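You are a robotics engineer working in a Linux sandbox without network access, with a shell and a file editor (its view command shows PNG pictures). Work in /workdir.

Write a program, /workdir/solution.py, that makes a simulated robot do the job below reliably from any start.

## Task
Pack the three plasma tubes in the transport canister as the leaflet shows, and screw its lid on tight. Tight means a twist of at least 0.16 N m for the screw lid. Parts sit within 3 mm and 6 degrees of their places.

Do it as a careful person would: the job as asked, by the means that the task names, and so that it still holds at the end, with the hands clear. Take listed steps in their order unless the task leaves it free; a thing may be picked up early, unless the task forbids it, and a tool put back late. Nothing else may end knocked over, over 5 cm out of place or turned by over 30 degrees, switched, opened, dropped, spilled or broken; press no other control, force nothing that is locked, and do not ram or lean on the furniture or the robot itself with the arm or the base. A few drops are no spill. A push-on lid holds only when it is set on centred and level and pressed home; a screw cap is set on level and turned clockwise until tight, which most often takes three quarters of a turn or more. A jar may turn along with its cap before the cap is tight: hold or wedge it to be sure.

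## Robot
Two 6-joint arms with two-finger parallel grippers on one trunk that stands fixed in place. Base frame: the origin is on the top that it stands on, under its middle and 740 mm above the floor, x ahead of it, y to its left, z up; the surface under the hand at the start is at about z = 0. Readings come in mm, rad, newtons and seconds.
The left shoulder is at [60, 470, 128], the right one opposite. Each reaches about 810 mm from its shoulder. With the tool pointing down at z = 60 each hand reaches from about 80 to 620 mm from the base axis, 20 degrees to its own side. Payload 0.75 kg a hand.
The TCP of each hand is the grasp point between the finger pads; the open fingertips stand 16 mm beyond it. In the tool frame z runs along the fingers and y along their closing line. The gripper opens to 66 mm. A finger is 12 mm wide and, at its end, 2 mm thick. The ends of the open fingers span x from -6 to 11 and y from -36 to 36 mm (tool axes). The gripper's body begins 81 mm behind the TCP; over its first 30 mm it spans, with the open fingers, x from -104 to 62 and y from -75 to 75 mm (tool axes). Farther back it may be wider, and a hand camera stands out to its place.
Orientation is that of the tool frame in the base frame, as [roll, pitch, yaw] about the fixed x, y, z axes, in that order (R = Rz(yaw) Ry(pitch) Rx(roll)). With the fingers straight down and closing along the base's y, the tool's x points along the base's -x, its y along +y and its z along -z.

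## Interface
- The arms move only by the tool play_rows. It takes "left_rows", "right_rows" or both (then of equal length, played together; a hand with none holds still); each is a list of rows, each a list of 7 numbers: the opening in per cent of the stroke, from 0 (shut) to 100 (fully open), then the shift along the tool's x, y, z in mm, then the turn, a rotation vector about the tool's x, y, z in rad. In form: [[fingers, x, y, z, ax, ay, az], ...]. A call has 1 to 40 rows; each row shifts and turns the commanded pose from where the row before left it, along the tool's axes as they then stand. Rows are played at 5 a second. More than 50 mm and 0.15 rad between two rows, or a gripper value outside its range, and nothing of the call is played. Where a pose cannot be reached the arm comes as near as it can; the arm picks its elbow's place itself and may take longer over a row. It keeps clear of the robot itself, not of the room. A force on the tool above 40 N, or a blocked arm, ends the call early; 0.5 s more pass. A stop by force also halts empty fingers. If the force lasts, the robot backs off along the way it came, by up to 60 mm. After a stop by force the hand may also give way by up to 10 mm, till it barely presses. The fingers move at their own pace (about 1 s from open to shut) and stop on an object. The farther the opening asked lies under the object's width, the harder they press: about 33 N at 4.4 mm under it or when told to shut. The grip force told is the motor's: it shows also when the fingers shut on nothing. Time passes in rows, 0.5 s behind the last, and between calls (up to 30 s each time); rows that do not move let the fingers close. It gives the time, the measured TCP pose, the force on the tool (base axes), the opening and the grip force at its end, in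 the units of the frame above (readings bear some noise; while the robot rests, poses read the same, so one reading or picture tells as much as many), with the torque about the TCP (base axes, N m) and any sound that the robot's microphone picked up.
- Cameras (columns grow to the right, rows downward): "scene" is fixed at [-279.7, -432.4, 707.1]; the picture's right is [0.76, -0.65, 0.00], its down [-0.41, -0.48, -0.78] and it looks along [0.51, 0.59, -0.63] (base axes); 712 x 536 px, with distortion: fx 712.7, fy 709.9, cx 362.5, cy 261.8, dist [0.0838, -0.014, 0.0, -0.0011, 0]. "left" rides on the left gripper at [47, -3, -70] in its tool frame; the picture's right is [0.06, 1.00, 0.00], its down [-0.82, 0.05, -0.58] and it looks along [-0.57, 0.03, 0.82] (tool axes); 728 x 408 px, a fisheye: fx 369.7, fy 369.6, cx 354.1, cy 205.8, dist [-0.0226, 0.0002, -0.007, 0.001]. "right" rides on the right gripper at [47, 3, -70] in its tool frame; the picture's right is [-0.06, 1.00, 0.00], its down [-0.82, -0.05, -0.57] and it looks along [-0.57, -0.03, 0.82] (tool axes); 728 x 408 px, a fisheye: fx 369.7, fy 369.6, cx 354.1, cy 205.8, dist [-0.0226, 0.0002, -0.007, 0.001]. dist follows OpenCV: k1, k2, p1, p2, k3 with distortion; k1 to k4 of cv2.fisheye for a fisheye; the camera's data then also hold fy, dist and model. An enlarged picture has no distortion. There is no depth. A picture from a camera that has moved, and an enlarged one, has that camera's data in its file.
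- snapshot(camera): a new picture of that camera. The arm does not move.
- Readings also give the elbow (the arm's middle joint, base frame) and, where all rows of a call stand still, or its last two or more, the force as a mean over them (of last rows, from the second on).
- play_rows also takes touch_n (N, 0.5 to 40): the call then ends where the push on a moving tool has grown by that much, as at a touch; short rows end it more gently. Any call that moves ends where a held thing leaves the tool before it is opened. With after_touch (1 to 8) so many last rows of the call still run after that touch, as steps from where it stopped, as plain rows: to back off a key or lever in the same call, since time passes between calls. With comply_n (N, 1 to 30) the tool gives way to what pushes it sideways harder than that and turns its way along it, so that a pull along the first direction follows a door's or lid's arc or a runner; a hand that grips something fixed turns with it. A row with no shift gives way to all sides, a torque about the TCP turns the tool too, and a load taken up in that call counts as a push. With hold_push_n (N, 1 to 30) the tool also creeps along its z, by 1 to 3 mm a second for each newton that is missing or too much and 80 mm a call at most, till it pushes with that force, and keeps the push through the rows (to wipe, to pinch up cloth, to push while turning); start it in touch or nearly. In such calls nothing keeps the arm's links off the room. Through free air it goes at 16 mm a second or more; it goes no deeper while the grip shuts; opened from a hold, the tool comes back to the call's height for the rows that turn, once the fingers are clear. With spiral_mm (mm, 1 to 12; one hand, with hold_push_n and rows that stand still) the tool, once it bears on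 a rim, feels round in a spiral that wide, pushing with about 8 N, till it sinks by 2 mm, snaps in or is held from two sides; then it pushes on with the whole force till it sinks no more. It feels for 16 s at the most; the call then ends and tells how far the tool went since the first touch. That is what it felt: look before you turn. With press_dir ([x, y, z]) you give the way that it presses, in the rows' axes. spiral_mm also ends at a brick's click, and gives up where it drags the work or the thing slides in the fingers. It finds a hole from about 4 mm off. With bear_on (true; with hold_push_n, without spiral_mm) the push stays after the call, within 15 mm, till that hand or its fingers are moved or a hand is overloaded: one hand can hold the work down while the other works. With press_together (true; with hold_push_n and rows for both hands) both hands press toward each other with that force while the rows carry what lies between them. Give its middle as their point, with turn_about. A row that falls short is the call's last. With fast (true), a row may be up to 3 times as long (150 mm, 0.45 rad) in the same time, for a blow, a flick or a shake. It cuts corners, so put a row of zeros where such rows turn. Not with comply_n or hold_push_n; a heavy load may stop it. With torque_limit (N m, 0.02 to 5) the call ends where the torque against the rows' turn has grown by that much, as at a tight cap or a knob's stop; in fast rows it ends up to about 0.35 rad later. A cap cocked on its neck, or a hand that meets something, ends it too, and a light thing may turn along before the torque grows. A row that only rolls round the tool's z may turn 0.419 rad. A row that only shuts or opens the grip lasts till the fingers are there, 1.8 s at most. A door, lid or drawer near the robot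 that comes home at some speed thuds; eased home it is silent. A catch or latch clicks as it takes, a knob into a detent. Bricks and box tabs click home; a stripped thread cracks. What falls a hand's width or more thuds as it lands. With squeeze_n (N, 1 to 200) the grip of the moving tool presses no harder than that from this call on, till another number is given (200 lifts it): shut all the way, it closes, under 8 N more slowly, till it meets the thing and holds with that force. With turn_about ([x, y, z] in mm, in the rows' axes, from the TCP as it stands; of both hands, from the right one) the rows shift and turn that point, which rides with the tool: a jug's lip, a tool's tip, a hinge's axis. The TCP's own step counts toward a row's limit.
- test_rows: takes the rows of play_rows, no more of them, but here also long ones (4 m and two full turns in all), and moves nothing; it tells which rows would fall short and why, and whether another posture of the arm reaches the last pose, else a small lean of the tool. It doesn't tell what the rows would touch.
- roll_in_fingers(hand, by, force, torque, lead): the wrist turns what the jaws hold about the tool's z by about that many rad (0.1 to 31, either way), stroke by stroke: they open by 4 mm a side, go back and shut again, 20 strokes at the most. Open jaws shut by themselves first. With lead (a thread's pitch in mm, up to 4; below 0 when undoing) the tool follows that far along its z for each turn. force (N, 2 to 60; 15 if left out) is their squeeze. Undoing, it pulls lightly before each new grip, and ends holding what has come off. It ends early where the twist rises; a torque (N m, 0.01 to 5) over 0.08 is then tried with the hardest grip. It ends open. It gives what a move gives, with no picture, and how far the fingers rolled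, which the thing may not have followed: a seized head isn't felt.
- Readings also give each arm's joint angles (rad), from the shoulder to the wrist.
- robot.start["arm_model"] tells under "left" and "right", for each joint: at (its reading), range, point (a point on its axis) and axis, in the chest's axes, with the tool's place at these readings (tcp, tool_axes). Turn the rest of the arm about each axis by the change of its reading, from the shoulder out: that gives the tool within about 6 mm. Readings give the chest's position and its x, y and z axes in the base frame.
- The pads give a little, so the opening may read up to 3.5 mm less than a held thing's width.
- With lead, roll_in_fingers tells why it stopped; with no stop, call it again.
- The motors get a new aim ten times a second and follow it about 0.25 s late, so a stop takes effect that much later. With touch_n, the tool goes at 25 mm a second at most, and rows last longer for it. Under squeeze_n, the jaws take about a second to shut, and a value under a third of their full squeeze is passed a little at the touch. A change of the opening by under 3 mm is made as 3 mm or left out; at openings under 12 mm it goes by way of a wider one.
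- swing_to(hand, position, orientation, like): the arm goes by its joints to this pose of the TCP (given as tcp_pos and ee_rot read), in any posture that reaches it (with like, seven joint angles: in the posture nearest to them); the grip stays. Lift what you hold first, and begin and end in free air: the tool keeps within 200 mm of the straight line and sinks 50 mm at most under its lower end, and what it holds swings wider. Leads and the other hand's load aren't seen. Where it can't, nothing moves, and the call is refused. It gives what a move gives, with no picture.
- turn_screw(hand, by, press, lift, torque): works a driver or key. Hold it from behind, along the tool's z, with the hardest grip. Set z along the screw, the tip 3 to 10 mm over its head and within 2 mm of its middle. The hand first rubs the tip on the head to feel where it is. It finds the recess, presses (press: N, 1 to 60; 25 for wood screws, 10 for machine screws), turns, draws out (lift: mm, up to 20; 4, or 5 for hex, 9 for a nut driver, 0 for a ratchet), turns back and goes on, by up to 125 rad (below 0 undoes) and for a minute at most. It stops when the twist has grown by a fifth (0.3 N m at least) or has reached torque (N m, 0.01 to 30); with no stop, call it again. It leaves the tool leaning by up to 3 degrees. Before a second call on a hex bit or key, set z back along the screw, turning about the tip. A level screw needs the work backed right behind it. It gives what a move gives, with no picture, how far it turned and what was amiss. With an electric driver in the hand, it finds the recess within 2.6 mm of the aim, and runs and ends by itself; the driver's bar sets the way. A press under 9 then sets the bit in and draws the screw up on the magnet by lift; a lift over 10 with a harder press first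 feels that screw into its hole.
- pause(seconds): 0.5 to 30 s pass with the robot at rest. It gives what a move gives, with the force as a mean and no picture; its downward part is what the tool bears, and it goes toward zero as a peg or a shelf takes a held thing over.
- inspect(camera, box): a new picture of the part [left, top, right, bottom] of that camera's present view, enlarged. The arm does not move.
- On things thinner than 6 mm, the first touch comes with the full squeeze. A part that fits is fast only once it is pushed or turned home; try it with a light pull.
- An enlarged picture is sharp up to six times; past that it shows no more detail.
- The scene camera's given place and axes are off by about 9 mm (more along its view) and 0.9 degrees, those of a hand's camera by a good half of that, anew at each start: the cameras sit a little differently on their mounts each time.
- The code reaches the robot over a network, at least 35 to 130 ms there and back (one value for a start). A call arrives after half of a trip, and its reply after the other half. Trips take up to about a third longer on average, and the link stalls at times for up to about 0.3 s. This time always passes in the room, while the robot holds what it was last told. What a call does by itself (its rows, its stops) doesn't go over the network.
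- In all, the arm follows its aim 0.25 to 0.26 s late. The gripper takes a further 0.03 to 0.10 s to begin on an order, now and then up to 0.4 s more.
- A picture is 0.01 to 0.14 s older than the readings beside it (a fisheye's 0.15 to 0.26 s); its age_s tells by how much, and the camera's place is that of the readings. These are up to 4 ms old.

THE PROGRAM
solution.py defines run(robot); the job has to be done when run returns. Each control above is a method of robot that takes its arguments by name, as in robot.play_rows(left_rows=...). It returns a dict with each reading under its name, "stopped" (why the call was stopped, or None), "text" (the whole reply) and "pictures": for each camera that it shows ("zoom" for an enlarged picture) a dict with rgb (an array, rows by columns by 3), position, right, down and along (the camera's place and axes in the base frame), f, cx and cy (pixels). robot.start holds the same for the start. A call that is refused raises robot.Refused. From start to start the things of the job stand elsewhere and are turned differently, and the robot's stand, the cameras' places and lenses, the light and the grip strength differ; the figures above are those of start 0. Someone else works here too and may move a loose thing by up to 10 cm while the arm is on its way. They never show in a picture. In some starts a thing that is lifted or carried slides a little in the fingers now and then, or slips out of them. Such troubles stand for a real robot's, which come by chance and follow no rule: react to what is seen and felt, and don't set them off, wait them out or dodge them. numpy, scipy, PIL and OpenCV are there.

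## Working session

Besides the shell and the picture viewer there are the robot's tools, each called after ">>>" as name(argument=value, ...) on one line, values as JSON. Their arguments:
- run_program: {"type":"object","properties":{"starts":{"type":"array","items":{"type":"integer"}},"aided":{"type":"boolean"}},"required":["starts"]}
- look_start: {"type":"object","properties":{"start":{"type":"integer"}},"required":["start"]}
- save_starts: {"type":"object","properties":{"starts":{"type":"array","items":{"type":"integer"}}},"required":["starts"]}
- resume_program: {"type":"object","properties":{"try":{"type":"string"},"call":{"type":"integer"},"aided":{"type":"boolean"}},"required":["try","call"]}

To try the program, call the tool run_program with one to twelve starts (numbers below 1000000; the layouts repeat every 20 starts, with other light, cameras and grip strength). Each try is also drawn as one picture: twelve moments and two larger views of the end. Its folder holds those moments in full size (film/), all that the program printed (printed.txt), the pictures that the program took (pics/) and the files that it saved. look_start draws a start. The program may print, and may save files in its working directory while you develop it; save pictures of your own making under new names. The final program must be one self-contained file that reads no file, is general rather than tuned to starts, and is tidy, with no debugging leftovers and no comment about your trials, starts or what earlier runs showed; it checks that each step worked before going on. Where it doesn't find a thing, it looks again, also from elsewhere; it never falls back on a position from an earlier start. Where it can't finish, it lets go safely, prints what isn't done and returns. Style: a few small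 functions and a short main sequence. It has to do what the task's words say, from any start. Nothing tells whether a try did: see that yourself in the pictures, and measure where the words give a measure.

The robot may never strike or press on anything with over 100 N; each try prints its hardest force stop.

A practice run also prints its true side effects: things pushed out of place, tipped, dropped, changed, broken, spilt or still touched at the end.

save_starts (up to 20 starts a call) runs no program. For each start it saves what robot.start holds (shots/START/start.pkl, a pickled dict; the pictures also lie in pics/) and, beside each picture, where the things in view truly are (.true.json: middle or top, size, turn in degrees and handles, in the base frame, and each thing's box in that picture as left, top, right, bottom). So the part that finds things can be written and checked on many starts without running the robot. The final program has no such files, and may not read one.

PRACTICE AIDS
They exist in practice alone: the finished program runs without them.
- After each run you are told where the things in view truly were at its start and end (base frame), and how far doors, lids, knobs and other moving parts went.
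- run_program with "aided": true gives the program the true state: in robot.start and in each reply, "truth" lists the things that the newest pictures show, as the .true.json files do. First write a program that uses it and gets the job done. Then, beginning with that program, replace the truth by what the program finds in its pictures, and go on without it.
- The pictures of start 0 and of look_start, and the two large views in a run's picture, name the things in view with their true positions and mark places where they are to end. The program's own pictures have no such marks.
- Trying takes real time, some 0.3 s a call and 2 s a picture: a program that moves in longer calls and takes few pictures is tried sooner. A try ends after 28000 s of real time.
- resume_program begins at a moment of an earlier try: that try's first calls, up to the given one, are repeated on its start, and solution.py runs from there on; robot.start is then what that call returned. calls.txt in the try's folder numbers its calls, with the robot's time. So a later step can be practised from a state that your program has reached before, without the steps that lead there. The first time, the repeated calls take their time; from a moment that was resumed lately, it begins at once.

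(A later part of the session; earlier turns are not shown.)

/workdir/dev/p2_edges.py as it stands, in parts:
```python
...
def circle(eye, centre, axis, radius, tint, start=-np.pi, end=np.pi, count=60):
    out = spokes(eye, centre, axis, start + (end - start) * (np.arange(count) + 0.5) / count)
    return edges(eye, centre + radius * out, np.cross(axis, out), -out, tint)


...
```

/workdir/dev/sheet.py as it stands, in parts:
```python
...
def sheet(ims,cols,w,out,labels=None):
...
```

>>> run_program(starts=[16,0], aided=true)

```text
start 16: the program ran to its end; ended at 78 s after 82 calls; force stops 0; side effects: none; picture: runs/009_start16/film.png
truly, at the start (base frame, mm): transport canister middle [140.0, 2.0, 31.0], turned -104.0 degrees; absorbent pad middle [85.0, 229.0, 18.0], turned -82.0 degrees; foam insert middle [269.0, 235.0, 25.0], turned -66.0 degrees; plasma tube middle [95.0, 160.0, 51.0], turned -82.0 degrees; plasma tube middle [135.0, 165.0, 51.0], turned -82.0 degrees; plasma tube middle [174.0, 171.0, 51.0], turned -82.0 degrees; screw lid middle [89.0, -220.0, 41.0], turned -30.0 degrees; canister leaflet middle [383.0, -36.0, 133.0], turned -96.0 degrees; tube board middle [124.0, 204.0, 19.0], turned -82.0 degrees; lid board middle [114.0, -198.0, 7.0], turned -76.0 degrees
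truly, at the end (base frame, mm): transport canister middle [140.0, 2.0, 31.0], turned -104.0 degrees; absorbent pad middle [85.0, 229.0, 18.0], turned -82.0 degrees; foam insert middle [269.0, 235.0, 25.0], turned -66.0 degrees; plasma tube middle [95.0, 160.0, 51.0], turned -82.0 degrees; plasma tube middle [135.0, 165.0, 51.0], turned -82.0 degrees; plasma tube middle [174.0, 171.0, 51.0], turned -82.0 degrees; screw lid middle [89.0, -220.0, 41.0], turned -30.0 degrees; canister leaflet middle [383.0, -36.0, 133.0], turned -96.0 degrees; tube board middle [124.0, 204.0, 19.0], turned -82.0 degrees; lid board middle [114.0, -198.0, 7.0], turned -76.0 degrees

start 0: the program ran to its end; ended at 82 s after 82 calls; force stops 0; side effects: none; picture: runs/009_start0/film.png
truly, at the start (base frame, mm): transport canister middle [179.0, 17.0, 31.0], turned -112.0 degrees; absorbent pad middle [112.0, 249.0, 18.0], turned -91.0 degrees; foam insert middle [262.0, 267.0, 25.0], turned 132.0 degrees; plasma tube middle [110.0, 179.0, 51.0], turned -91.0 degrees; plasma tube middle [150.0, 178.0, 51.0], turned -91.0 degrees; plasma tube middle [190.0, 177.0, 51.0], turned -91.0 degrees; screw lid middle [245.0, -232.0, 30.0], turned 177.0 degrees; canister leaflet middle [429.0, -20.0, 133.0], turned -111.0 degrees; lid board middle [142.0, -187.0, 7.0], turned -99.0 degrees; tube board middle [146.0, 218.0, 19.0], turned -91.0 degrees
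truly, at the end (base frame, mm): transport canister middle [179.0, 17.0, 31.0], turned -112.0 degrees; absorbent pad middle [112.0, 249.0, 18.0], turned -91.0 degrees; foam insert middle [262.0, 267.0, 25.0], turned 132.0 degrees; plasma tube middle [110.0, 179.0, 51.0], turned -91.0 degrees; plasma tube middle [150.0, 178.0, 51.0], turned -91.0 degrees; plasma tube middle [190.0, 177.0, 51.0], turned -91.0 degrees; screw lid middle [245.0, -232.0, 30.0], turned 177.0 degrees; tube board middle [146.0, 218.0, 19.0], turned -91.0 degrees; canister leaflet middle [429.0, -20.0, 133.0], turned -111.0 degrees; lid board middle [142.0, -187.0, 7.0], turned -99.0 degrees
```

```bash
cd /workdir; cat runs/009_start16/say.txt | sed 's/  */ /g; s/\[ /[/g' | cut -c1-230
```

```text
[3 p0] True [46.73 -1.73 -68.82]
[9 p1] [2. -1.4 -0.7] [-2 4 -3 -4 -5 -2] [0. 0.7 -1.8] [-1 3 1 1 3 -1] [-0.5 -0. -2.3] [0 4 2 2 -2 0] [0.4 -0.1 -1.8] [0 4 0 -3 -1 -1] | cam [0.77 -0.52 -1.6 ]
[14 p2] [-0.6 -1. 0.6] [0 3 -7 5 4 -1] [-0. 0.6 -2.3] [-1 3 3 1 0 -2] [1.3 0. -0.6] [-1 3 -3 -4 3 7] [-0.2 -0.4 -1.1] [0 2 1 2 -3 1] | cam [0.05 -1.24 -1.07]
[19 p3] [0.7 0.8 -3.4] [1 9 -3 -6 8 3] [-0.4 0.6 1.1] [0 -3 1 2 2 -6] [0.3 -0.2 -0.2] [1 -2 4 -3 -6 0] [-0.4 1. -1. ] [0 0 4 2 1 1] | cam [-0.3 0.6 -0.9]
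[24 p4] [0.2 0.3 -1.7] [-2 1 4 3 -3 -6] [-0.2 -0.6 2.3] [2 2 -11 -2 10 7] [0.9 0.4 -0.9] [-1 -4 9 -3 -10 5] [0.8 1.3 -1.1] [-1 -2 6 -3 -2 -2] | cam [0.91 0.63 -1.21]
[29 p5] [-0. -0.8 0.9] [1 7 -14 -1 14 -2] [-0.8 -0.7 0.3] [1 -1 0 3 -3 -1] [-0.9 0.8 -0.1] [2 -5 8 0 -5 0] [1.8 1.4 -2.2] [-5 1 5 1 -1 -1] | cam [2.03 0.3 -2.43]
[34 p6] [-1.6 -0.7 1.1] [4 2 -6 0 5 0] [0.8 0.2 0.4] [-3 1 -3 3 4 -9] [-0.1 0.8 -0.2] [-1 -5 9 3 -7 -6] [-0.1 1. -0. ] [-1 -4 7 2 -4 0] | cam [-0.21 0.28 0.11]
[39 p7] [-0.9 -0.3 1.4] [3 -3 1 -3 -2 5] [-0.4 0.8 -0.5] [0 0 2 1 2 -1] [0.4 -0.7 -0. ] [-1 4 -6 2 4 -2] [0.4 0.9 -0.8] [0 -3 8 -4 -6 2] | cam [0.7 0.26 -0.79]
[44 p8] [0.3 0.7 -0. ] [-3 -3 5 4 -3 -2] [0.1 0.2 -0.8] [-1 5 -6 3 8 0] [0.1 0.1 0.1] [1 1 -2 -3 3 -1] [0. -0. -0.4] [1 0 1 -2 -1 -1] | cam [0.12 -0.67 -0.59]
[49 p9] [0.4 -0.6 0.1] [0 4 -7 -1 5 -4] [-0.9 -0. -0.6] [2 -3 7 1 -7 7] [-1.2 -0.3 0.7] [2 1 -3 2 3 -2] [-0.1 -0.7 0.1] [1 1 -2 -2 -1 1] | cam [-0.03 -1.35 0.08]
[54 p10] [-0.3 -0.3 -1.2] [2 1 2 -2 -3 1] [0.1 0.1 -0.8] [-2 1 1 4 -1 -2] [0.3 -0.4 -0.5] [-2 0 2 4 -5 -3] [-0.3 0.2 0.9] [1 -1 -1 -2 3 0] | cam [-0.09 -0.46 0.95]
[59 p11] [-1.3 -0.5 0.6] [3 -2 1 1 -3 1] [0.2 -0.2 -2. ] [0 5 -1 -1 0 2] [0.1 -0. -2. ] [-1 4 0 1 0 3] [1. 0.3 0.3] [-1 -1 1 -4 -1 -4] | cam [1.27 -0.49 0.64]
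[64 p12] [-0.4 -0.1 -0.1] [3 -1 2 -4 -2 1] [0.5 -0.2 0.3] [-2 -1 1 4 -3 -1] [-0.2 -0.6 1.9] [-1 -3 -2 4 0 0] [-0.3 0.4 -0. ] [0 -1 2 2 0 1] | cam [-0.45 -0.32 0.16]
[69 p13] [-0. 0.8 -0.7] [1 -2 5 -2 -2 3] [-0.4 0.5 -0.6] [2 1 0 -3 3 -1] [-1.5 -0. -0.1] [1 2 -3 4 5 1] [-0.9 -0.5 2.2] [2 -4 -1 1 0 2] | cam [-0.98 -1.25 2.25]
[74 p14] [0.7 1.3 1.6] [-2 -9 9 0 -6 -1] [0.3 -1.1 -1.4] [1 7 -7 -4 2 1] [0.4 -0.8 1.1] [1 1 -5 -4 2 1] [0.3 0.3 -0.7] [1 -2 6 -4 -6 1] | cam [0.11 -0.56 -0.44]
[74 p14] [[-6.95 -35.4 -9.56 10.36 1.24 -4.42]
 [-1.61 3.83 -0.2 14.85 2.38 -3.59]]
```

```bash
cd /workdir && ls && ls dev runs && cat dev/p1_geometry.py
```

```text
dev
pics
runs
shots
solution.py
start0
tmp
dev:
debug.py
exp0.py
fitkin.py
kin0.py
p1_geometry.py
p2_edges.py
p4_arm.py
sheet.py
t_servo.py
truecam.py
vis0.py

runs:
002_start18
003_start14
004_start14
005_start18
007_start0
007_start10
007_start16
008_start14
008_start19
009_start0
009_start16
"""Pack pad, foam insert and three plasma tubes in the canister and screw its lid on.

Lengths are in mm, angles in rad. A pose is a 4 x 4 matrix in the base frame. Every part is
a cylinder whose outline is fitted to the edges in the pictures of the hand cameras.
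"""
from collections import namedtuple

import cv2
import numpy as np
from scipy.optimize import least_squares
from scipy.spatial.transform import Rotation

X, Y, Z = np.eye(3)
DEG = np.pi / 180


class Failed(Exception):
    """A step could not be done."""


# ---------------------------------------------------------------- geometry

def unit(v):
    return v / np.maximum(np.linalg.norm(v, axis=-1, keepdims=True), 1e-12)


def angle(a, b):
    return np.arccos(np.clip(unit(a) @ unit(b), -1, 1))


def turn(vector):
    """Rotation matrix of a rotation vector."""
    return cv2.Rodrigues(np.array(vector, float))[0]


def turn_of(matrix):
    return Rotation.from_matrix(matrix).as_rotvec()


def turn_onto(a, b):
    """The smallest rotation that takes direction a to direction b."""
    return turn(unit(np.cross(a, b + 1e-7 * np.array([1, 2, 3]))) * angle(a, b))


def pose(place=(0, 0, 0), axes=np.eye(3)):
    matrix = np.eye(4)
    matrix[:3, :3], matrix[:3, 3] = axes, place
    return matrix


def apply(frame, points):
    return np.asarray(points, float) @ frame[:3, :3].T + frame[:3, 3]


def shifted(frame, shift):
    return pose(frame[:3, 3] + shift, frame[:3, :3])


def downward(yaw, pitch=0.0):
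    """Axes of a tool that points down; pitch swings its fingers toward its camera's side."""
    return turn(Z * yaw) @ np.diag([-1.0, 1, -1]) @ turn(Y * pitch)


class Cylinder(namedtuple("Cylinder", "centre axis")):
    """Where a part is; the axis points to the end that belongs on top."""

    def moved(self, frame):
        return Cylinder(apply(frame, self.centre), frame[:3, :3] @ self.axis)

    def at(self, height):
        return self.centre + height * self.axis

    def nudged(self, x):
        """Shifted by x[:3] and tilted by x[3:5] degrees."""
        tilt = turn_onto(Z, self.axis)[:, :2] @ x[3:5] * DEG
        return Cylinder(self.centre + x[:3], unit(self.axis + tilt))


# ---------------------------------------------------------------- arm model

SIDES = {"left": -1, "right": 1}
UPPER_ARM, FOREARM, HAND, ELBOW_BEND = 305.9, 300.0, 199.75, 0.196
JOINT_LOW = np.array([-3.0, -1.7, 0.3, -2.9, 0.3, -2.95])
JOINT_HIGH = np.array([3.0, 1.15, 2.85, 2.9, 2.12, 2.95])
FLANGE = np.array([[0, 0, 1.0], [0, 1, 0], [-1, 0, 0]])


def shoulder(side):
    return np.array([60, -470 * side, 128.0])


def tool_pose(side, q):
    """Forward kinematics of the six joints."""
    waist = turn(Z * side * q[0])
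    fore = waist @ turn(Y * (q[1] + q[2] - np.pi / 2))
    axes = fore @ turn(X * side * q[3]) @ turn(Y * q[4]) @ turn(X * side * q[5]) @ FLANGE
    upper = waist @ turn(Y * (q[1] + ELBOW_BEND))
    return pose(shoulder(side) + UPPER_ARM * upper[:, 2] + FOREARM * fore[:, 0] + HAND * axes[:, 2], axes)


def joints_for(side, frame):
    """Inverse kinematics, elbow up."""
    wrist = frame[:3, 3] - HAND * frame[:3, 2] - shoulder(side)
    heading, out, span = np.arctan2(wrist[1], wrist[0]), np.hypot(*wrist[:2]), np.linalg.norm(wrist)
    cosine = (UPPER_ARM ** 2 + span ** 2 - FOREARM ** 2) / (2 * UPPER_ARM * span)
    lean = np.arctan2(out, wrist[2]) - np.arccos(np.clip(cosine, -1, 1))
    dip = np.arctan2(UPPER_ARM * np.cos(lean) - wrist[2], out - UPPER_ARM * np.sin(lean))
    m = (turn(Z * heading) @ turn(Y * dip)).T @ frame[:3, :3] @ FLANGE.T
    return np.array([side * heading, lean - ELBOW_BEND, dip + np.pi / 2 - lean + ELBOW_BEND,
                     side * np.arctan2(m[1, 0], -m[2, 0]), np.arccos(np.clip(m[0, 0], -1, 1)),
                     side * np.arctan2(m[0, 1], m[0, 2])])


def camera_mount(side):
    """The hand camera's given pose in the tool frame."""
    along = unit(np.array([-0.574, -0.034 * side, 0.818]))
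    down = unit(np.cross(along, [-0.0596 * side, 0.9982, 0]))
    return pose([47.2, 2.9 * side, -69.7 + 0.25 * side], np.c_[np.cross(down, along), down, along])
```

```bash
cd /workdir && cat dev/p2_edges.py
```

```text
# ---------------------------------------------------------------- edge fitting

BRIGHT = np.array([1, 1, 1]) / 3          # tints: weights on the logarithms of red, green, blue
DARK = -BRIGHT
YELLOW = np.array([-1.2, 2.2, -1.0])
ORANGE = np.array([1.0, -0.6, -0.4])
PURPLE = np.array([0.6, -1.2, 0.6])
TAN = np.array([1.0, 0, -1.0])
ANY = np.zeros(3)                         # an edge between any two colours

Edges = namedtuple("Edges", "points normals tints")


class View:
    """An undistorted picture, the camera's pose, and the pixels that the hand hides."""

    def __init__(self, picture, camera):
        self.rgb = cv2.GaussianBlur(picture["rgb"].astype(np.float32), (0, 0), 1.0)
        self.f, self.middle = picture["f"], np.array([picture["cx"], picture["cy"]])
        self.eye, self.axes = camera[:3, 3], camera[:3, :3]
        self.size = np.array(self.rgb.shape[1::-1])
        self.hidden = np.zeros(self.rgb.shape[:2], np.uint8)

    def project(self, points):
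        p = (points - self.eye) @ self.axes
        return p[..., :2] / np.maximum(p[..., 2:], 1.0) * self.f + self.middle

    def ray(self, pixel):
        pixel = (np.asarray(pixel, float) - self.middle) / self.f
        return unit(np.concatenate([pixel, np.ones_like(pixel[..., :1])], -1) @ self.axes.T)

    def on_plane(self, pixel, height):
        ray = self.ray(pixel)
        return self.eye + ray * (height - self.eye[2]) / np.minimum(ray[..., 2:], -1e-3)

    def scale(self, point):
        """Pixels to the mm near a point."""
        return self.f / max((point - self.eye) @ self.axes[:, 2], 20.0)

    def hide(self, points, grow=4):
        hull = cv2.convexHull(np.clip(self.project(points), -2e4, 2e4).astype(np.int32))
        cv2.fillConvexPoly(self.hidden, hull, 1)
        cv2.polylines(self.hidden, [hull], True, 1, 2 * grow)

    def shows(self, pixels):
        inside = np.all((pixels > 2) & (pixels < self.size - 3), -1)
        u, v = np.moveaxis(np.clip(pixels, 0, self.size - 1).astype(int), -1, 0)
        return inside & (self.hidden[v, u] == 0)

    def colours(self, pixels):
        """Colours at an n x m array of pixels."""
        return cv2.remap(self.rgb, pixels.astype(np.float32), None, cv2.INTER_LINEAR,
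                         borderMode=cv2.BORDER_REPLICATE)


def shades(rgb):
    return np.log(rgb + 12)


def edges(eye, points, tangents, inward, tint):
    """Edge points with the outward normals of their planes of sight; the tint lies inward."""
    normals = unit(np.cross(points - eye, tangents))
    normals *= -np.sign(np.sum(normals * inward, -1, keepdims=True))
    return Edges(points, normals, np.tile(tint, (len(points), 1)))


def joined(*lists):
    return Edges(*map(np.vstack, zip(*lists)))


def line(eye, a, b, inward, tint, count=16):
    return edges(eye, np.linspace(a, b, count), b - a, inward, tint)


def spokes(eye, centre, axis, angles):
    """Directions round an axis, counted from the side that faces the eye."""
    toward = unit(eye - centre - ((eye - centre) @ axis) * axis)
    return np.outer(np.cos(angles), toward) + np.outer(np.sin(angles), np.cross(axis, toward))


def circle(eye, centre, axis, radius, tint, start=-np.pi, end=np.pi, count=60):
    out = spokes(eye, centre, axis, start + (end - start) * (np.arange(count) + 0.5) / count)
    return edges(eye, centre + radius * out, np.cross(axis, out), -out, tint)


def grazing(eye, place, radius):
    """The angle round a cylinder at which the line of sight grazes it."""
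    return np.arccos(min(radius / np.linalg.norm(np.cross(eye - place.centre, place.axis)), 0.999))


def flanks(eye, place, radius, low, high, tint, count=16):
    limit = grazing(eye, place, radius)
    return joined(*[line(eye, place.at(low) + radius * out, place.at(high) + radius * out, -out, tint, count)
                    for out in spokes(eye, place.centre, place.axis, np.array([limit, -limit]))])


def outline(eye, place, radius, low, high, tint, bevel=0.0, count=40):
    """The silhouette of a cylinder with rounded edges."""
    radius, low, high = radius - bevel, low + bevel, high - bevel
    limit, level = grazing(eye, place, radius), (eye - place.centre) @ place.axis
    inset = 0.1 * (high - low)
    parts = [flanks(eye, place, radius, low + inset, high - inset, tint, int(4 + 6 * (high - low) / radius))]
    for end, faces_eye in ((low, level < low), (high, level > high)):
        arc = circle(eye, place.at(end), place.axis, radius, tint, limit if faces_eye else -limit,
                     2 * np.pi - limit if faces_eye else limit, count)
        away = np.sum(arc.normals * (arc.points - place.at((low + high) / 2)), -1, keepdims=True)
        parts.append(arc._replace(normals=arc.normals * np.sign(away)))
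    whole = joined(*parts)
    return whole._replace(points=whole.points + bevel * whole.normals)


def search(view, model, reach):
    """For each edge point, the pixel nearby along its normal where its tint falls off most."""
    pixels, across = view.project(model.points), unit((model.normals @ view.axes)[:, :2])
    steps = np.arange(-np.ceil(reach) - 4, np.ceil(reach) + 4.1, 0.5)
    track = pixels[:, None] + across[:, None] * steps[:, None]
    rgb = view.colours(track)
    change, steps = shades(rgb[:, :-8]) - shades(rgb[:, 8:]), steps[4:-4]
    fall = np.where(model.tints.any(1)[:, None], np.einsum("nmc,nc->nm", change, model.tints),
                    np.abs(change).mean(-1)) * view.shows(track[:, 4:-4])
    rows, best = np.arange(len(pixels)), np.argmax(fall * np.exp(-0.5 * (steps / reach) ** 2), 1)
    slope = np.linalg.norm(rgb[:, 2:-6] - rgb[:, 6:-2], axis=-1)
    weight = slope ** 4 * (np.abs(steps - steps[best, None]) <= 2) + 1e-9
    offset = weight @ steps / weight.sum(1)
    visible = view.shows(pixels)
    return pixels + across * offset[:, None], across, visible & (fall[rows, best] > 0.05), visible


Fit = namedtuple("Fit", "x share visible")


def fit(view, shape, spread, reach, x=None):
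    """Adjust the parameters of shape(x), zero give or take spread, till its edges lie on the picture's.

    Gives them with the share of the visible edge points that match and the share that is visible.
    """
    spread = np.array(spread, float)
    x = np.zeros(len(spread)) if x is None else np.array(x, float)
    for width in np.r_[np.geomspace(max(reach, 3), 2.5, int(3 + 2 * np.log2(max(reach, 3)))), 2.5]:
        model = shape(x)
        found, across, good, visible = search(view, model, width)
        pixels = view.project(model.points)
        slopes = np.array([np.sum((view.project(shape(x + dx).points) - pixels) * across, 1) / 0.02
                           for dx in 0.02 * np.eye(len(x))]).T
        miss, step = np.sum((found - pixels) * across, 1), np.zeros(len(x))
        for tolerance in (width, width / 2, width / 3, width / 3):
            weight = good / (1 + ((miss - slopes @ step) / tolerance) ** 2) ** 2 / (1 + width / 3) ** 2
            step = np.linalg.solve(slopes.T * weight @ slopes + np.diag(spread ** -2),
                                   slopes.T @ (weight * miss) - x / spread ** 2)
        x = x + step
    matched = good & (np.abs(miss - slopes @ step) < 1.5)
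    return Fit(x, matched.sum() / max(visible.sum(), 1), visible.mean())


def contrast(view, points, across, tints, width):
    """Mean fall of the tint across edges, for many trial sets of points at once."""
    pixels = view.project(points)
    falls = []
    for chunk in np.array_split(pixels, len(pixels) // 20000 + 1):
        inner, outer = (shades(view.colours(chunk + side * width * across)) for side in (-1, 1))
        falls.append(np.tanh(2 * np.sum((inner - outer) * tints, -1)) * view.shows(chunk))
    return np.vstack(falls).mean(1)
```

```bash
cd /workdir && cat dev/p4_arm.py dev/debug.py dev/t_servo.py dev/sheet.py
```

```text
# ---------------------------------------------------------------- arms

STROKE = 66.0
TIP = 16.0                                 # the fingertips' place along the tool's z
PAD_X = 3.5                                # the middle of the finger pads along the tool's x


def finger_corners(gap, side):
    """The tip's near, far and outer corner and a point on the inner and the outer edge."""
    corners = np.array([[9, -0.1, TIP], [-0.9, -0.1, TIP], [9.1, 1.45, TIP], [-10.3, 2.5, -10], [14, 13.8, -10]])
    return (corners + Y * gap / 2) * [1, side, 1]


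def finger_edges(eye, gap):
    lists = []
    for side in (1, -1):
        near, far, outer, inner_edge, outer_edge = finger_corners(gap, side)
        lists += [line(eye, 0.85 * near + 0.15 * far, 0.9 * far + 0.1 * near, side * Y, DARK, 10),
                  line(eye, 0.95 * far + 0.05 * inner_edge, inner_edge, side * Y, DARK, 12),
                  line(eye, 0.95 * outer + 0.05 * outer_edge, outer_edge, -side * Y - X, DARK, 12)]
    return joined(*lists)


def finger_hull(gap, side):
    near, far, outer, inner_edge, outer_edge = finger_corners(gap, side)
    return np.array([near, far, outer, far + 2.6 * (inner_edge - far), outer + 2.4 * (outer_edge - outer)])


class Arm:
    """One arm, with what has been learnt about its joint offsets, friction and camera."""

    def __init__(self, robot, name):
        self.robot, self.name, self.side = robot, name, SIDES[name]
        self.offsets = np.zeros(6)
        self.mount = camera_mount(self.side)
        self.lead = 1e-3 * np.array([[-5.0, -28, -9, -3, -5, -4], [5, 0, 8, 3, 5, 4]])
        self.opening = STROKE
        self.note(robot.start)
        self.aim = self.q.copy()

    def note(self, reply):
        axes = Rotation.from_euler("xyz", reply[self.name + "_ee_rot"]).as_matrix()
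        self.q = joints_for(self.side, pose(reply[self.name + "_tcp_pos"], axes))
        self.gap = reply[self.name + "_finger_gap"]
        self.reply = reply

    def pose(self):
        return tool_pose(self.side, self.q + self.offsets)

    def joints(self, frame):
        return joints_for(self.side, frame) - self.offsets

    def reaches(self, frame, margin=0.0):
        q = self.joints(frame)
        return bool(np.all((q > JOINT_LOW + margin) & (q < JOINT_HIGH - margin)))

    # ---- moving

    def play(self, rows, **options):
        """Play rows; gives the reason if they were stopped."""
        rows = [[100 * self.opening / STROKE, *map(float, row)] for row in rows]
        for first in range(0, len(rows), 40):
            self.note(self.robot.play_rows(**{self.name + "_rows": rows[first:first + 40]}, **options))
            if self.reply["stopped"]:
                self.aim = self.q.copy()
                return self.reply["stopped"]
        return None

    def rows_to(self, aim):
        """Rows that take the commanded joints to these values."""
        change = np.linalg.inv(tool_pose(self.side, self.aim)) @ tool_pose(self.side, aim)
        count = int(max(np.linalg.norm(change[:3, 3]) / 45, np.linalg.norm(turn_of(change[:3, :3])) / 0.14)) + 1
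        frames = [tool_pose(self.side, q) for q in np.linspace(self.aim, aim, count + 1)]
        self.aim = aim
        steps = [np.linalg.inv(a) @ b for a, b in zip(frames, frames[1:])]
        return [[*step[:3, 3], *turn_of(step[:3, :3])] for step in steps]

    def drive(self, path, free=True, **options):
        """Go through joint values, leading each joint's command by what its friction takes."""
        rows, last, way = [], self.q.copy(), np.zeros(6, int)
        for q in path:
            moving = np.abs(q - last) > 0.0012
            way = np.where(moving, np.sign(q - last), way).astype(int)
            last = np.where(moving, q, last)
            rows += self.rows_to(np.where(moving, q + np.where(way > 0, self.lead[1], self.lead[0]), self.aim))
        stopped = self.play(rows + [np.zeros(6)], **options)
        if free and not stopped:
            for joint in np.flatnonzero(way):
                end = int(way[joint] > 0)
                change = np.clip(self.aim[joint] - self.q[joint] - self.lead[end, joint], -0.02, 0.02)
                self.lead[end, joint] += change
                self.lead[1 - end, joint] += 0.5 * change * (joint != 1)
        return stopped

    def between(self, start, goal, step=25.0):
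        """Poses along a straight line, with the wrist rolling the way that its range allows."""
        rolls = [self.side * joints_for(self.side, frame)[5] for frame in (start, goal)]
        a, b = (frame[:3, :3] @ turn(-Z * roll) for frame, roll in zip((start, goal), rolls))
        swing, shift = turn_of(a.T @ b), goal[:3, 3] - start[:3, 3]
        count = int(max(np.linalg.norm(shift) / step, np.linalg.norm(turn_of(start[:3, :3].T @ goal[:3, :3])) / 0.11,
                        abs(rolls[1] - rolls[0]) / 0.13)) + 1
        return [pose(start[:3, 3] + t * shift, a @ turn(t * swing) @ turn(Z * (rolls[0] + t * (rolls[1] - rolls[0]))))
                for t in np.arange(1, count + 1) / count]

    def move(self, goal, step=25.0, **options):
        return self.drive([self.joints(frame) for frame in self.between(self.pose(), goal, step)], **options)

    def grip(self, opening, **options):
        self.opening = float(np.clip(opening, 0, STROKE))
        self.play([np.zeros(6)], **options)

    # ---- looking

    def picture(self, centre, radius):
        """An enlarged picture of a ball given in the tool frame."""
        lens = self.robot.start["pictures"][self.name]
        p = apply(np.linalg.inv(self.mount), centre)
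        u, v = np.array([lens["cx"], lens["cy"]]) + lens["f"] * angle(p, Z) * unit(p[:2])
        half = max(lens["f"] * np.arctan(radius / np.linalg.norm(p)), 55)
        height, width = lens["rgb"].shape[:2]
        u, v = np.clip(u, 0, width), np.clip(v, 0, height)
        tall = max(min(0.6 * half, v, height - v), 16)
        box = [max(u - half, 0), max(v - tall, 0), min(u + half, width), min(v + tall, height)]
        return self.robot.inspect(camera=self.name, box=[int(b) for b in box])["pictures"]["zoom"]

    def look(self, centre, radius):
        """A view of a ball given in the base frame."""
        picture = self.picture(apply(np.linalg.inv(self.pose()), centre), radius)
        axes = Rotation.from_matrix(np.c_[picture["right"], picture["down"], picture["along"]]).as_matrix()
        self.q = joints_for(self.side, pose(picture["position"], axes) @ np.linalg.inv(camera_mount(self.side)))
        view = View(picture, self.pose() @ self.mount)
        for side in (1, -1):
            view.hide(apply(self.pose(), finger_hull(self.gap, side)))
        return view

    def find_mount(self):
        """Find where the camera sits from where it sees the open fingers."""
        given = camera_mount(self.side)
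        view = View(self.picture(np.array([0, 0, 12.0]), 52), given)
        model = finger_edges(view.eye, self.gap)

        def shape(x):
            frame = given @ np.linalg.inv(given @ pose(x[:3], turn(x[3:] * DEG)))
            return Edges(apply(frame, model.points), model.normals @ frame[:3, :3].T, model.tints)

        trials = np.mgrid[-11:11.1, -11:11.1, -18:18.1:2].reshape(3, -1).T
        scores = contrast(view, model.points - (trials @ view.axes.T)[:, None],
                          unit((model.normals @ view.axes)[:, :2]), model.tints, 5)
        found = fit(view, shape, [5, 5, 6, 0.1, 0.1, 0.3], 8, np.r_[trials[np.argmax(scores)], 0, 0, 0])
        self.mount = given @ pose(found.x[:3], turn(found.x[3:] * DEG))
        return found.share > 0.7


# ---- development logging
import pickle, time
np.set_printoptions(precision=2, suppress=True, linewidth=200)
LOG, TEXT, STATE = [], [], {}
def say(*a):
    TEXT.append(f"[{STATE.get('n',0)} p{len(LOG)-1}] " + " ".join(f"{x:.2f}" if isinstance(x, (float, np.floating)) else str(x) for x in a))
class Spy:
    def __init__(s, robot):
        s._r, s.start, s.Refused = robot, robot.start, robot.Refused
        STATE['truth'] = robot.start.get('truth'); STATE['n'] = 0
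    def __getattr__(s, name):
        def call(**kw):
            STATE['n'] += 1
            r = getattr(s._r, name)(**kw)
            if r.get('truth') and r.get('pictures'): STATE['truth'] = r['truth']
            if 'time_s' in r: STATE['read'] = {k: v for k, v in r.items() if k not in ('pictures', 'truth')}
            if r.get('stopped'): say('STOPPED', name, r['stopped'])
            snd = [l for l in r['text'].split('\n') if 'sound' in l.lower() or 'heard' in l.lower()]
            if snd: say('SOUND', snd)
            if name in ('inspect', 'snapshot'):
                p = dict(list(r['pictures'].values())[0]); p['jpg'] = cv2.imencode('.jpg', p.pop('rgb')[:, :, ::-1], [1, 97, cv2.IMWRITE_JPEG_SAMPLING_FACTOR, cv2.IMWRITE_JPEG_SAMPLING_FACTOR_444])[1].tobytes()
                LOG.append(dict(n=STATE['n'], cam=kw['camera'], pic=p, truth=r.get('truth'), read=STATE.get('read'), fits=[]))
            return r
        return call
_look, _fit = Arm.look, fit
def _look2(self, *a, **k):
    v = _look(self, *a, **k); v.entry = LOG[-1]
    LOG[-1].update(tool=self.pose(), mount=self.mount.copy(), gap=self.gap, q=self.q.copy(), offsets=self.offsets.copy())
    return v
Arm.look = _look2
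def fit(view, shape, *a, **k):
    r = _fit(view, shape, *a, **k)
    getattr(view, 'entry', LOG[-1])['fits'].append((view.project(shape(r.x).points).astype(np.float32), r.share))
    return r
def truth(name, near=None):
    T = [t for t in STATE['truth'] if t['name'] == name]
    if near is not None: T.sort(key=lambda t: np.linalg.norm(np.array(t['centre'][:2]) - near[:2]))
    return T[0] if T else None
_run = run
def run(robot):
    try:
        _run(Spy(robot))
    except Exception:
        import traceback; say(traceback.format_exc()); print('CRASH', traceback.format_exc()[-300:])
    pickle.dump(LOG, open('log.pkl', 'wb')); open('say.txt', 'w').write("\n".join(TEXT) + "\n")
def run(robot):
    L=Arm(robot,'left'); Rr=Arm(robot,'right')
    Rr.move(pose([250,-450,200],downward(0)))
    L.move(pose([200,250,230],downward(0)))
    say(L.find_mount(), L.mount[:3,3])
    can=np.array(truth('transport canister')['centre'])
    base=np.r_[can[:2]+[10,0],140]
    L.move(pose(base+[0,0,40],downward(0)))
    rng=np.random.default_rng(0)
    for k in range(14):
        g=pose(base+rng.normal(size=3)*(6 if k<8 else 1.2),downward(0))
        o=[]
        for it in range(4):
            L.move(g,step=10); o.append(np.round(L.pose()[:3,3]-g[:3,3],1)); o.append(np.round((L.q-L.joints(g))*1e3).astype(int))
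        L.look(can+[0,0,31],42)
        say(*o,'| cam',L.pose()[:3,3]-g[:3,3])
    say(L.lead*1e3)
    for yaw in (-60,-20,30,70):
        L.move(pose(base+[0,0,20],downward(yaw*DEG,0.2*(yaw>0)))); L.look(can+[0,0,31],48)
import pickle,sys,cv2,numpy as np
def sheet(ims,cols,w,out,labels=None):
    h=max(int(i.shape[0]*w/i.shape[1]) for i in ims)
    h=min(h,int(w*0.76))
    T=[]
    for k,i in enumerate(ims):
        s=min(w/i.shape[1],h/i.shape[0]); j=cv2.resize(i,None,fx=s,fy=s,interpolation=cv2.INTER_AREA)
        t=np.zeros((h,w,3),np.uint8); t[:j.shape[0],:j.shape[1]]=j[:h,:w]
        if labels: cv2.putText(t,str(labels[k]),(5,18),0,0.55,(0,255,0),1,cv2.LINE_AA)
        T.append(t)
    while len(T)%cols: T.append(np.zeros_like(T[0]))
    cv2.imwrite(out,np.vstack([np.hstack(T[i:i+cols]) for i in range(0,len(T),cols)]))
if __name__=='__main__':
    L=pickle.load(open(sys.argv[1],'rb'))
    idx=eval(sys.argv[2]) if len(sys.argv)>2 else range(len(L))
    cols=int(sys.argv[3]) if len(sys.argv)>3 else 3
    w=int(sys.argv[4]) if len(sys.argv)>4 else 480
    sheet([L[i]['pic']['rgb'][:,:,::-1] for i in idx],cols,w,'/workdir/tmp/s.png',[f"{i} {L[i]['tag']}" for i in idx])
```

View /workdir/start0/pics/000_scene.png

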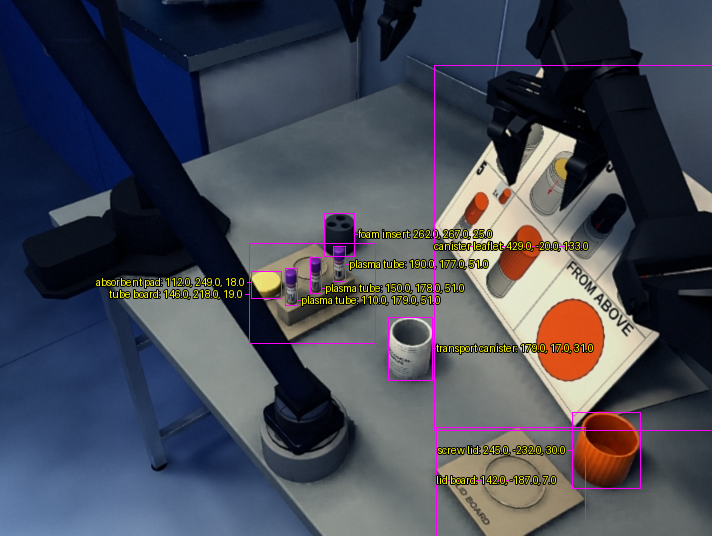

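```bash
cd /workdir && ls shots/0 shots/0/pics; cat shots/0/pics/*scene.true.json; ls runs/009_start16 runs/009_start16/*| head -50; ls tmp
```

```text
shots/0:
pics
start.pkl

shots/0/pics:
000_left.json
000_left.png
000_left.true.json
000_right.json
000_right.png
000_right.true.json
000_scene.json
000_scene.png
000_scene.true.json
{"time_s": 0.0, "things": [{"name": "transport canister", "centre": [179.0, 17.0, 31.0], "size": [53.0, 53.0, 62.0], "yaw": -112.0, "tilt": 0, "foot_top_z": [0.0, 62.0], "box": [388, 317, 432, 380]}, {"name": "absorbent pad", "centre": [112.0, 249.0, 18.0], "size": [45.0, 45.0, 16.0], "yaw": -91.0, "tilt": 0, "foot_top_z": [10.0, 26.0], "box": [251, 271, 281, 298]}, {"name": "foam insert", "centre": [262.0, 267.0, 25.0], "size": [45.0, 45.0, 50.0], "yaw": 132.0, "tilt": 0, "foot_top_z": [0.0, 50.0], "box": [324, 213, 354, 256]}, {"name": "plasma tube", "centre": [110.0, 179.0, 51.0], "size": [16.0, 16.0, 81.0], "yaw": -91.0, "tilt": 0, "foot_top_z": [10.0, 91.0], "box": [285, 268, 297, 305]}, {"name": "plasma tube", "centre": [150.0, 178.0, 51.0], "size": [16.0, 16.0, 81.0], "yaw": -91.0, "tilt": 0, "foot_top_z": [10.0, 91.0], "box": [310, 257, 321, 293]}, {"name": "plasma tube", "centre": [190.0, 177.0, 51.0], "size": [16.0, 16.0, 81.0], "yaw": -91.0, "tilt": 0, "foot_top_z": [10.0, 91.0], "box": [333, 246, 345, 281]}, {"name": "screw lid", "centre": [245.0, -232.0, 30.0], "size": [60.0, 60.0, 59.0], "yaw": 177.0, "tilt": 180, "foot_top_z": [0.0, 59.0], "box": [572, 412, 640, 488]}, {"name": "canister leaflet", "centre": [429.0, -20.0, 133.0], "size": [420.0, 193.0, 265.0], "yaw": -111.0, "tilt": 0, "foot_top_z": [0.0, 265.0], "box": [434, 65, 731, 430]}, {"name": "lid board", "centre": [142.0, -187.0, 7.0], "size": [110.0, 120.0, 13.0], "yaw":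 -99.0, "tilt": 0, "foot_top_z": [0.0, 13.0], "box": [436, 427, 585, 538]}, {"name": "tube board", "centre": [146.0, 218.0, 19.0], "size": [150.0, 170.0, 38.0], "yaw": -91.0, "tilt": 0, "foot_top_z": [0.0, 38.0], "box": [249, 243, 375, 343]}]}runs/009_start16/calls.txt
runs/009_start16/film.png
runs/009_start16/log.pkl
runs/009_start16/printed.txt
runs/009_start16/say.txt
runs/009_start16/solution.py

runs/009_start16:
calls.txt
film
film.png
log.pkl
pics
printed.txt
say.txt
solution.py

runs/009_start16/film:
00_0s.png
01_6s.png
02_17s.png
03_22s.png
04_28s.png
05_38s.png
06_43s.png
07_54s.png
08_59s.png
09_64s.png
10_76s.png
11_78s.png

runs/009_start16/pics:
000_left.json
000_left.png
000_right.json
000_right.png
000_scene.json
000_scene.png
004_zoom.json
004_zoom.png
011_zoom.json
011_zoom.png
017_zoom.json
017_zoom.png
023_zoom.json
023_zoom.png
028_zoom.json
028_zoom.png
034_zoom.json
034_zoom.png
c0.png
c10.png
c16.png
cam0.pkl
cam10.pkl
cam16.pkl
fing.py
fing2.py
h.py
pole.py
s.png
s2.png
sc0.png
sc12.png
sc16.png
sc4.png
sc8.png
```

```bash
cd /workdir && cat > dev/lg.py <<'EOF'
import pickle,sys,cv2,numpy as np
sys.path.insert(0,'/workdir/dev')
from sheet import sheet
def load(run):
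    L=pickle.load(open(f'/workdir/runs/{run}/log.pkl','rb'))
    return L
def pic(e):
    p=dict(e['pic'])
    if 'jpg' in p: p['rgb']=cv2.imdecode(np.frombuffer(p['jpg'],np.uint8),1)[:,:,::-1]
    return p
def draw(e,fits=True,gain=True):
    im=pic(e)['rgb'][:,:,::-1].copy()
    if gain:
        g=np.clip(170/np.percentile(im,90),1,3); im=np.clip(im*g,0,255).astype(np.uint8)
    if fits:
        for k,(px,sh) in enumerate(e.get('fits',[])[-fits if fits is not True else 0:]):
            c=(0,255,0) if sh>0.6 else (0,0,255)
            for u,v in px:
                if abs(u)<5000 and abs(v)<5000: cv2.circle(im,(int(u*8),int(v*8)),10,c,-1,cv2.LINE_AA,3)
    return im
if __name__=='__main__':
    L=load(sys.argv[1])
    idx=eval(sys.argv[2]) if len(sys.argv)>2 else range(len(L))
    idx=[i for i in idx if i<len(L)]
    cols=int(sys.argv[3]) if len(sys.argv)>3 else 4
    w=int(sys.argv[4]) if len(sys.argv)>4 else 400
    f=int(sys.argv[5]) if len(sys.argv)>5 else True
    sheet([draw(L[i],f) for i in idx],cols,w,'/workdir/tmp/s.png',[f"{i} n{L[i]['n']} {L[i]['cam'][0]} "+" ".join(f"{s:.2f}" for _,s in L[i]['fits'][-4:]) for i in idx])
EOF
sed -i 's/h=min(h,int(w\*0.76))/h=min(h,w)/' dev/sheet.py
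python3 dev/lg.py 009_start16 "[1,15,16,17,18,0]" 3 560
```

```text
(no output)
```

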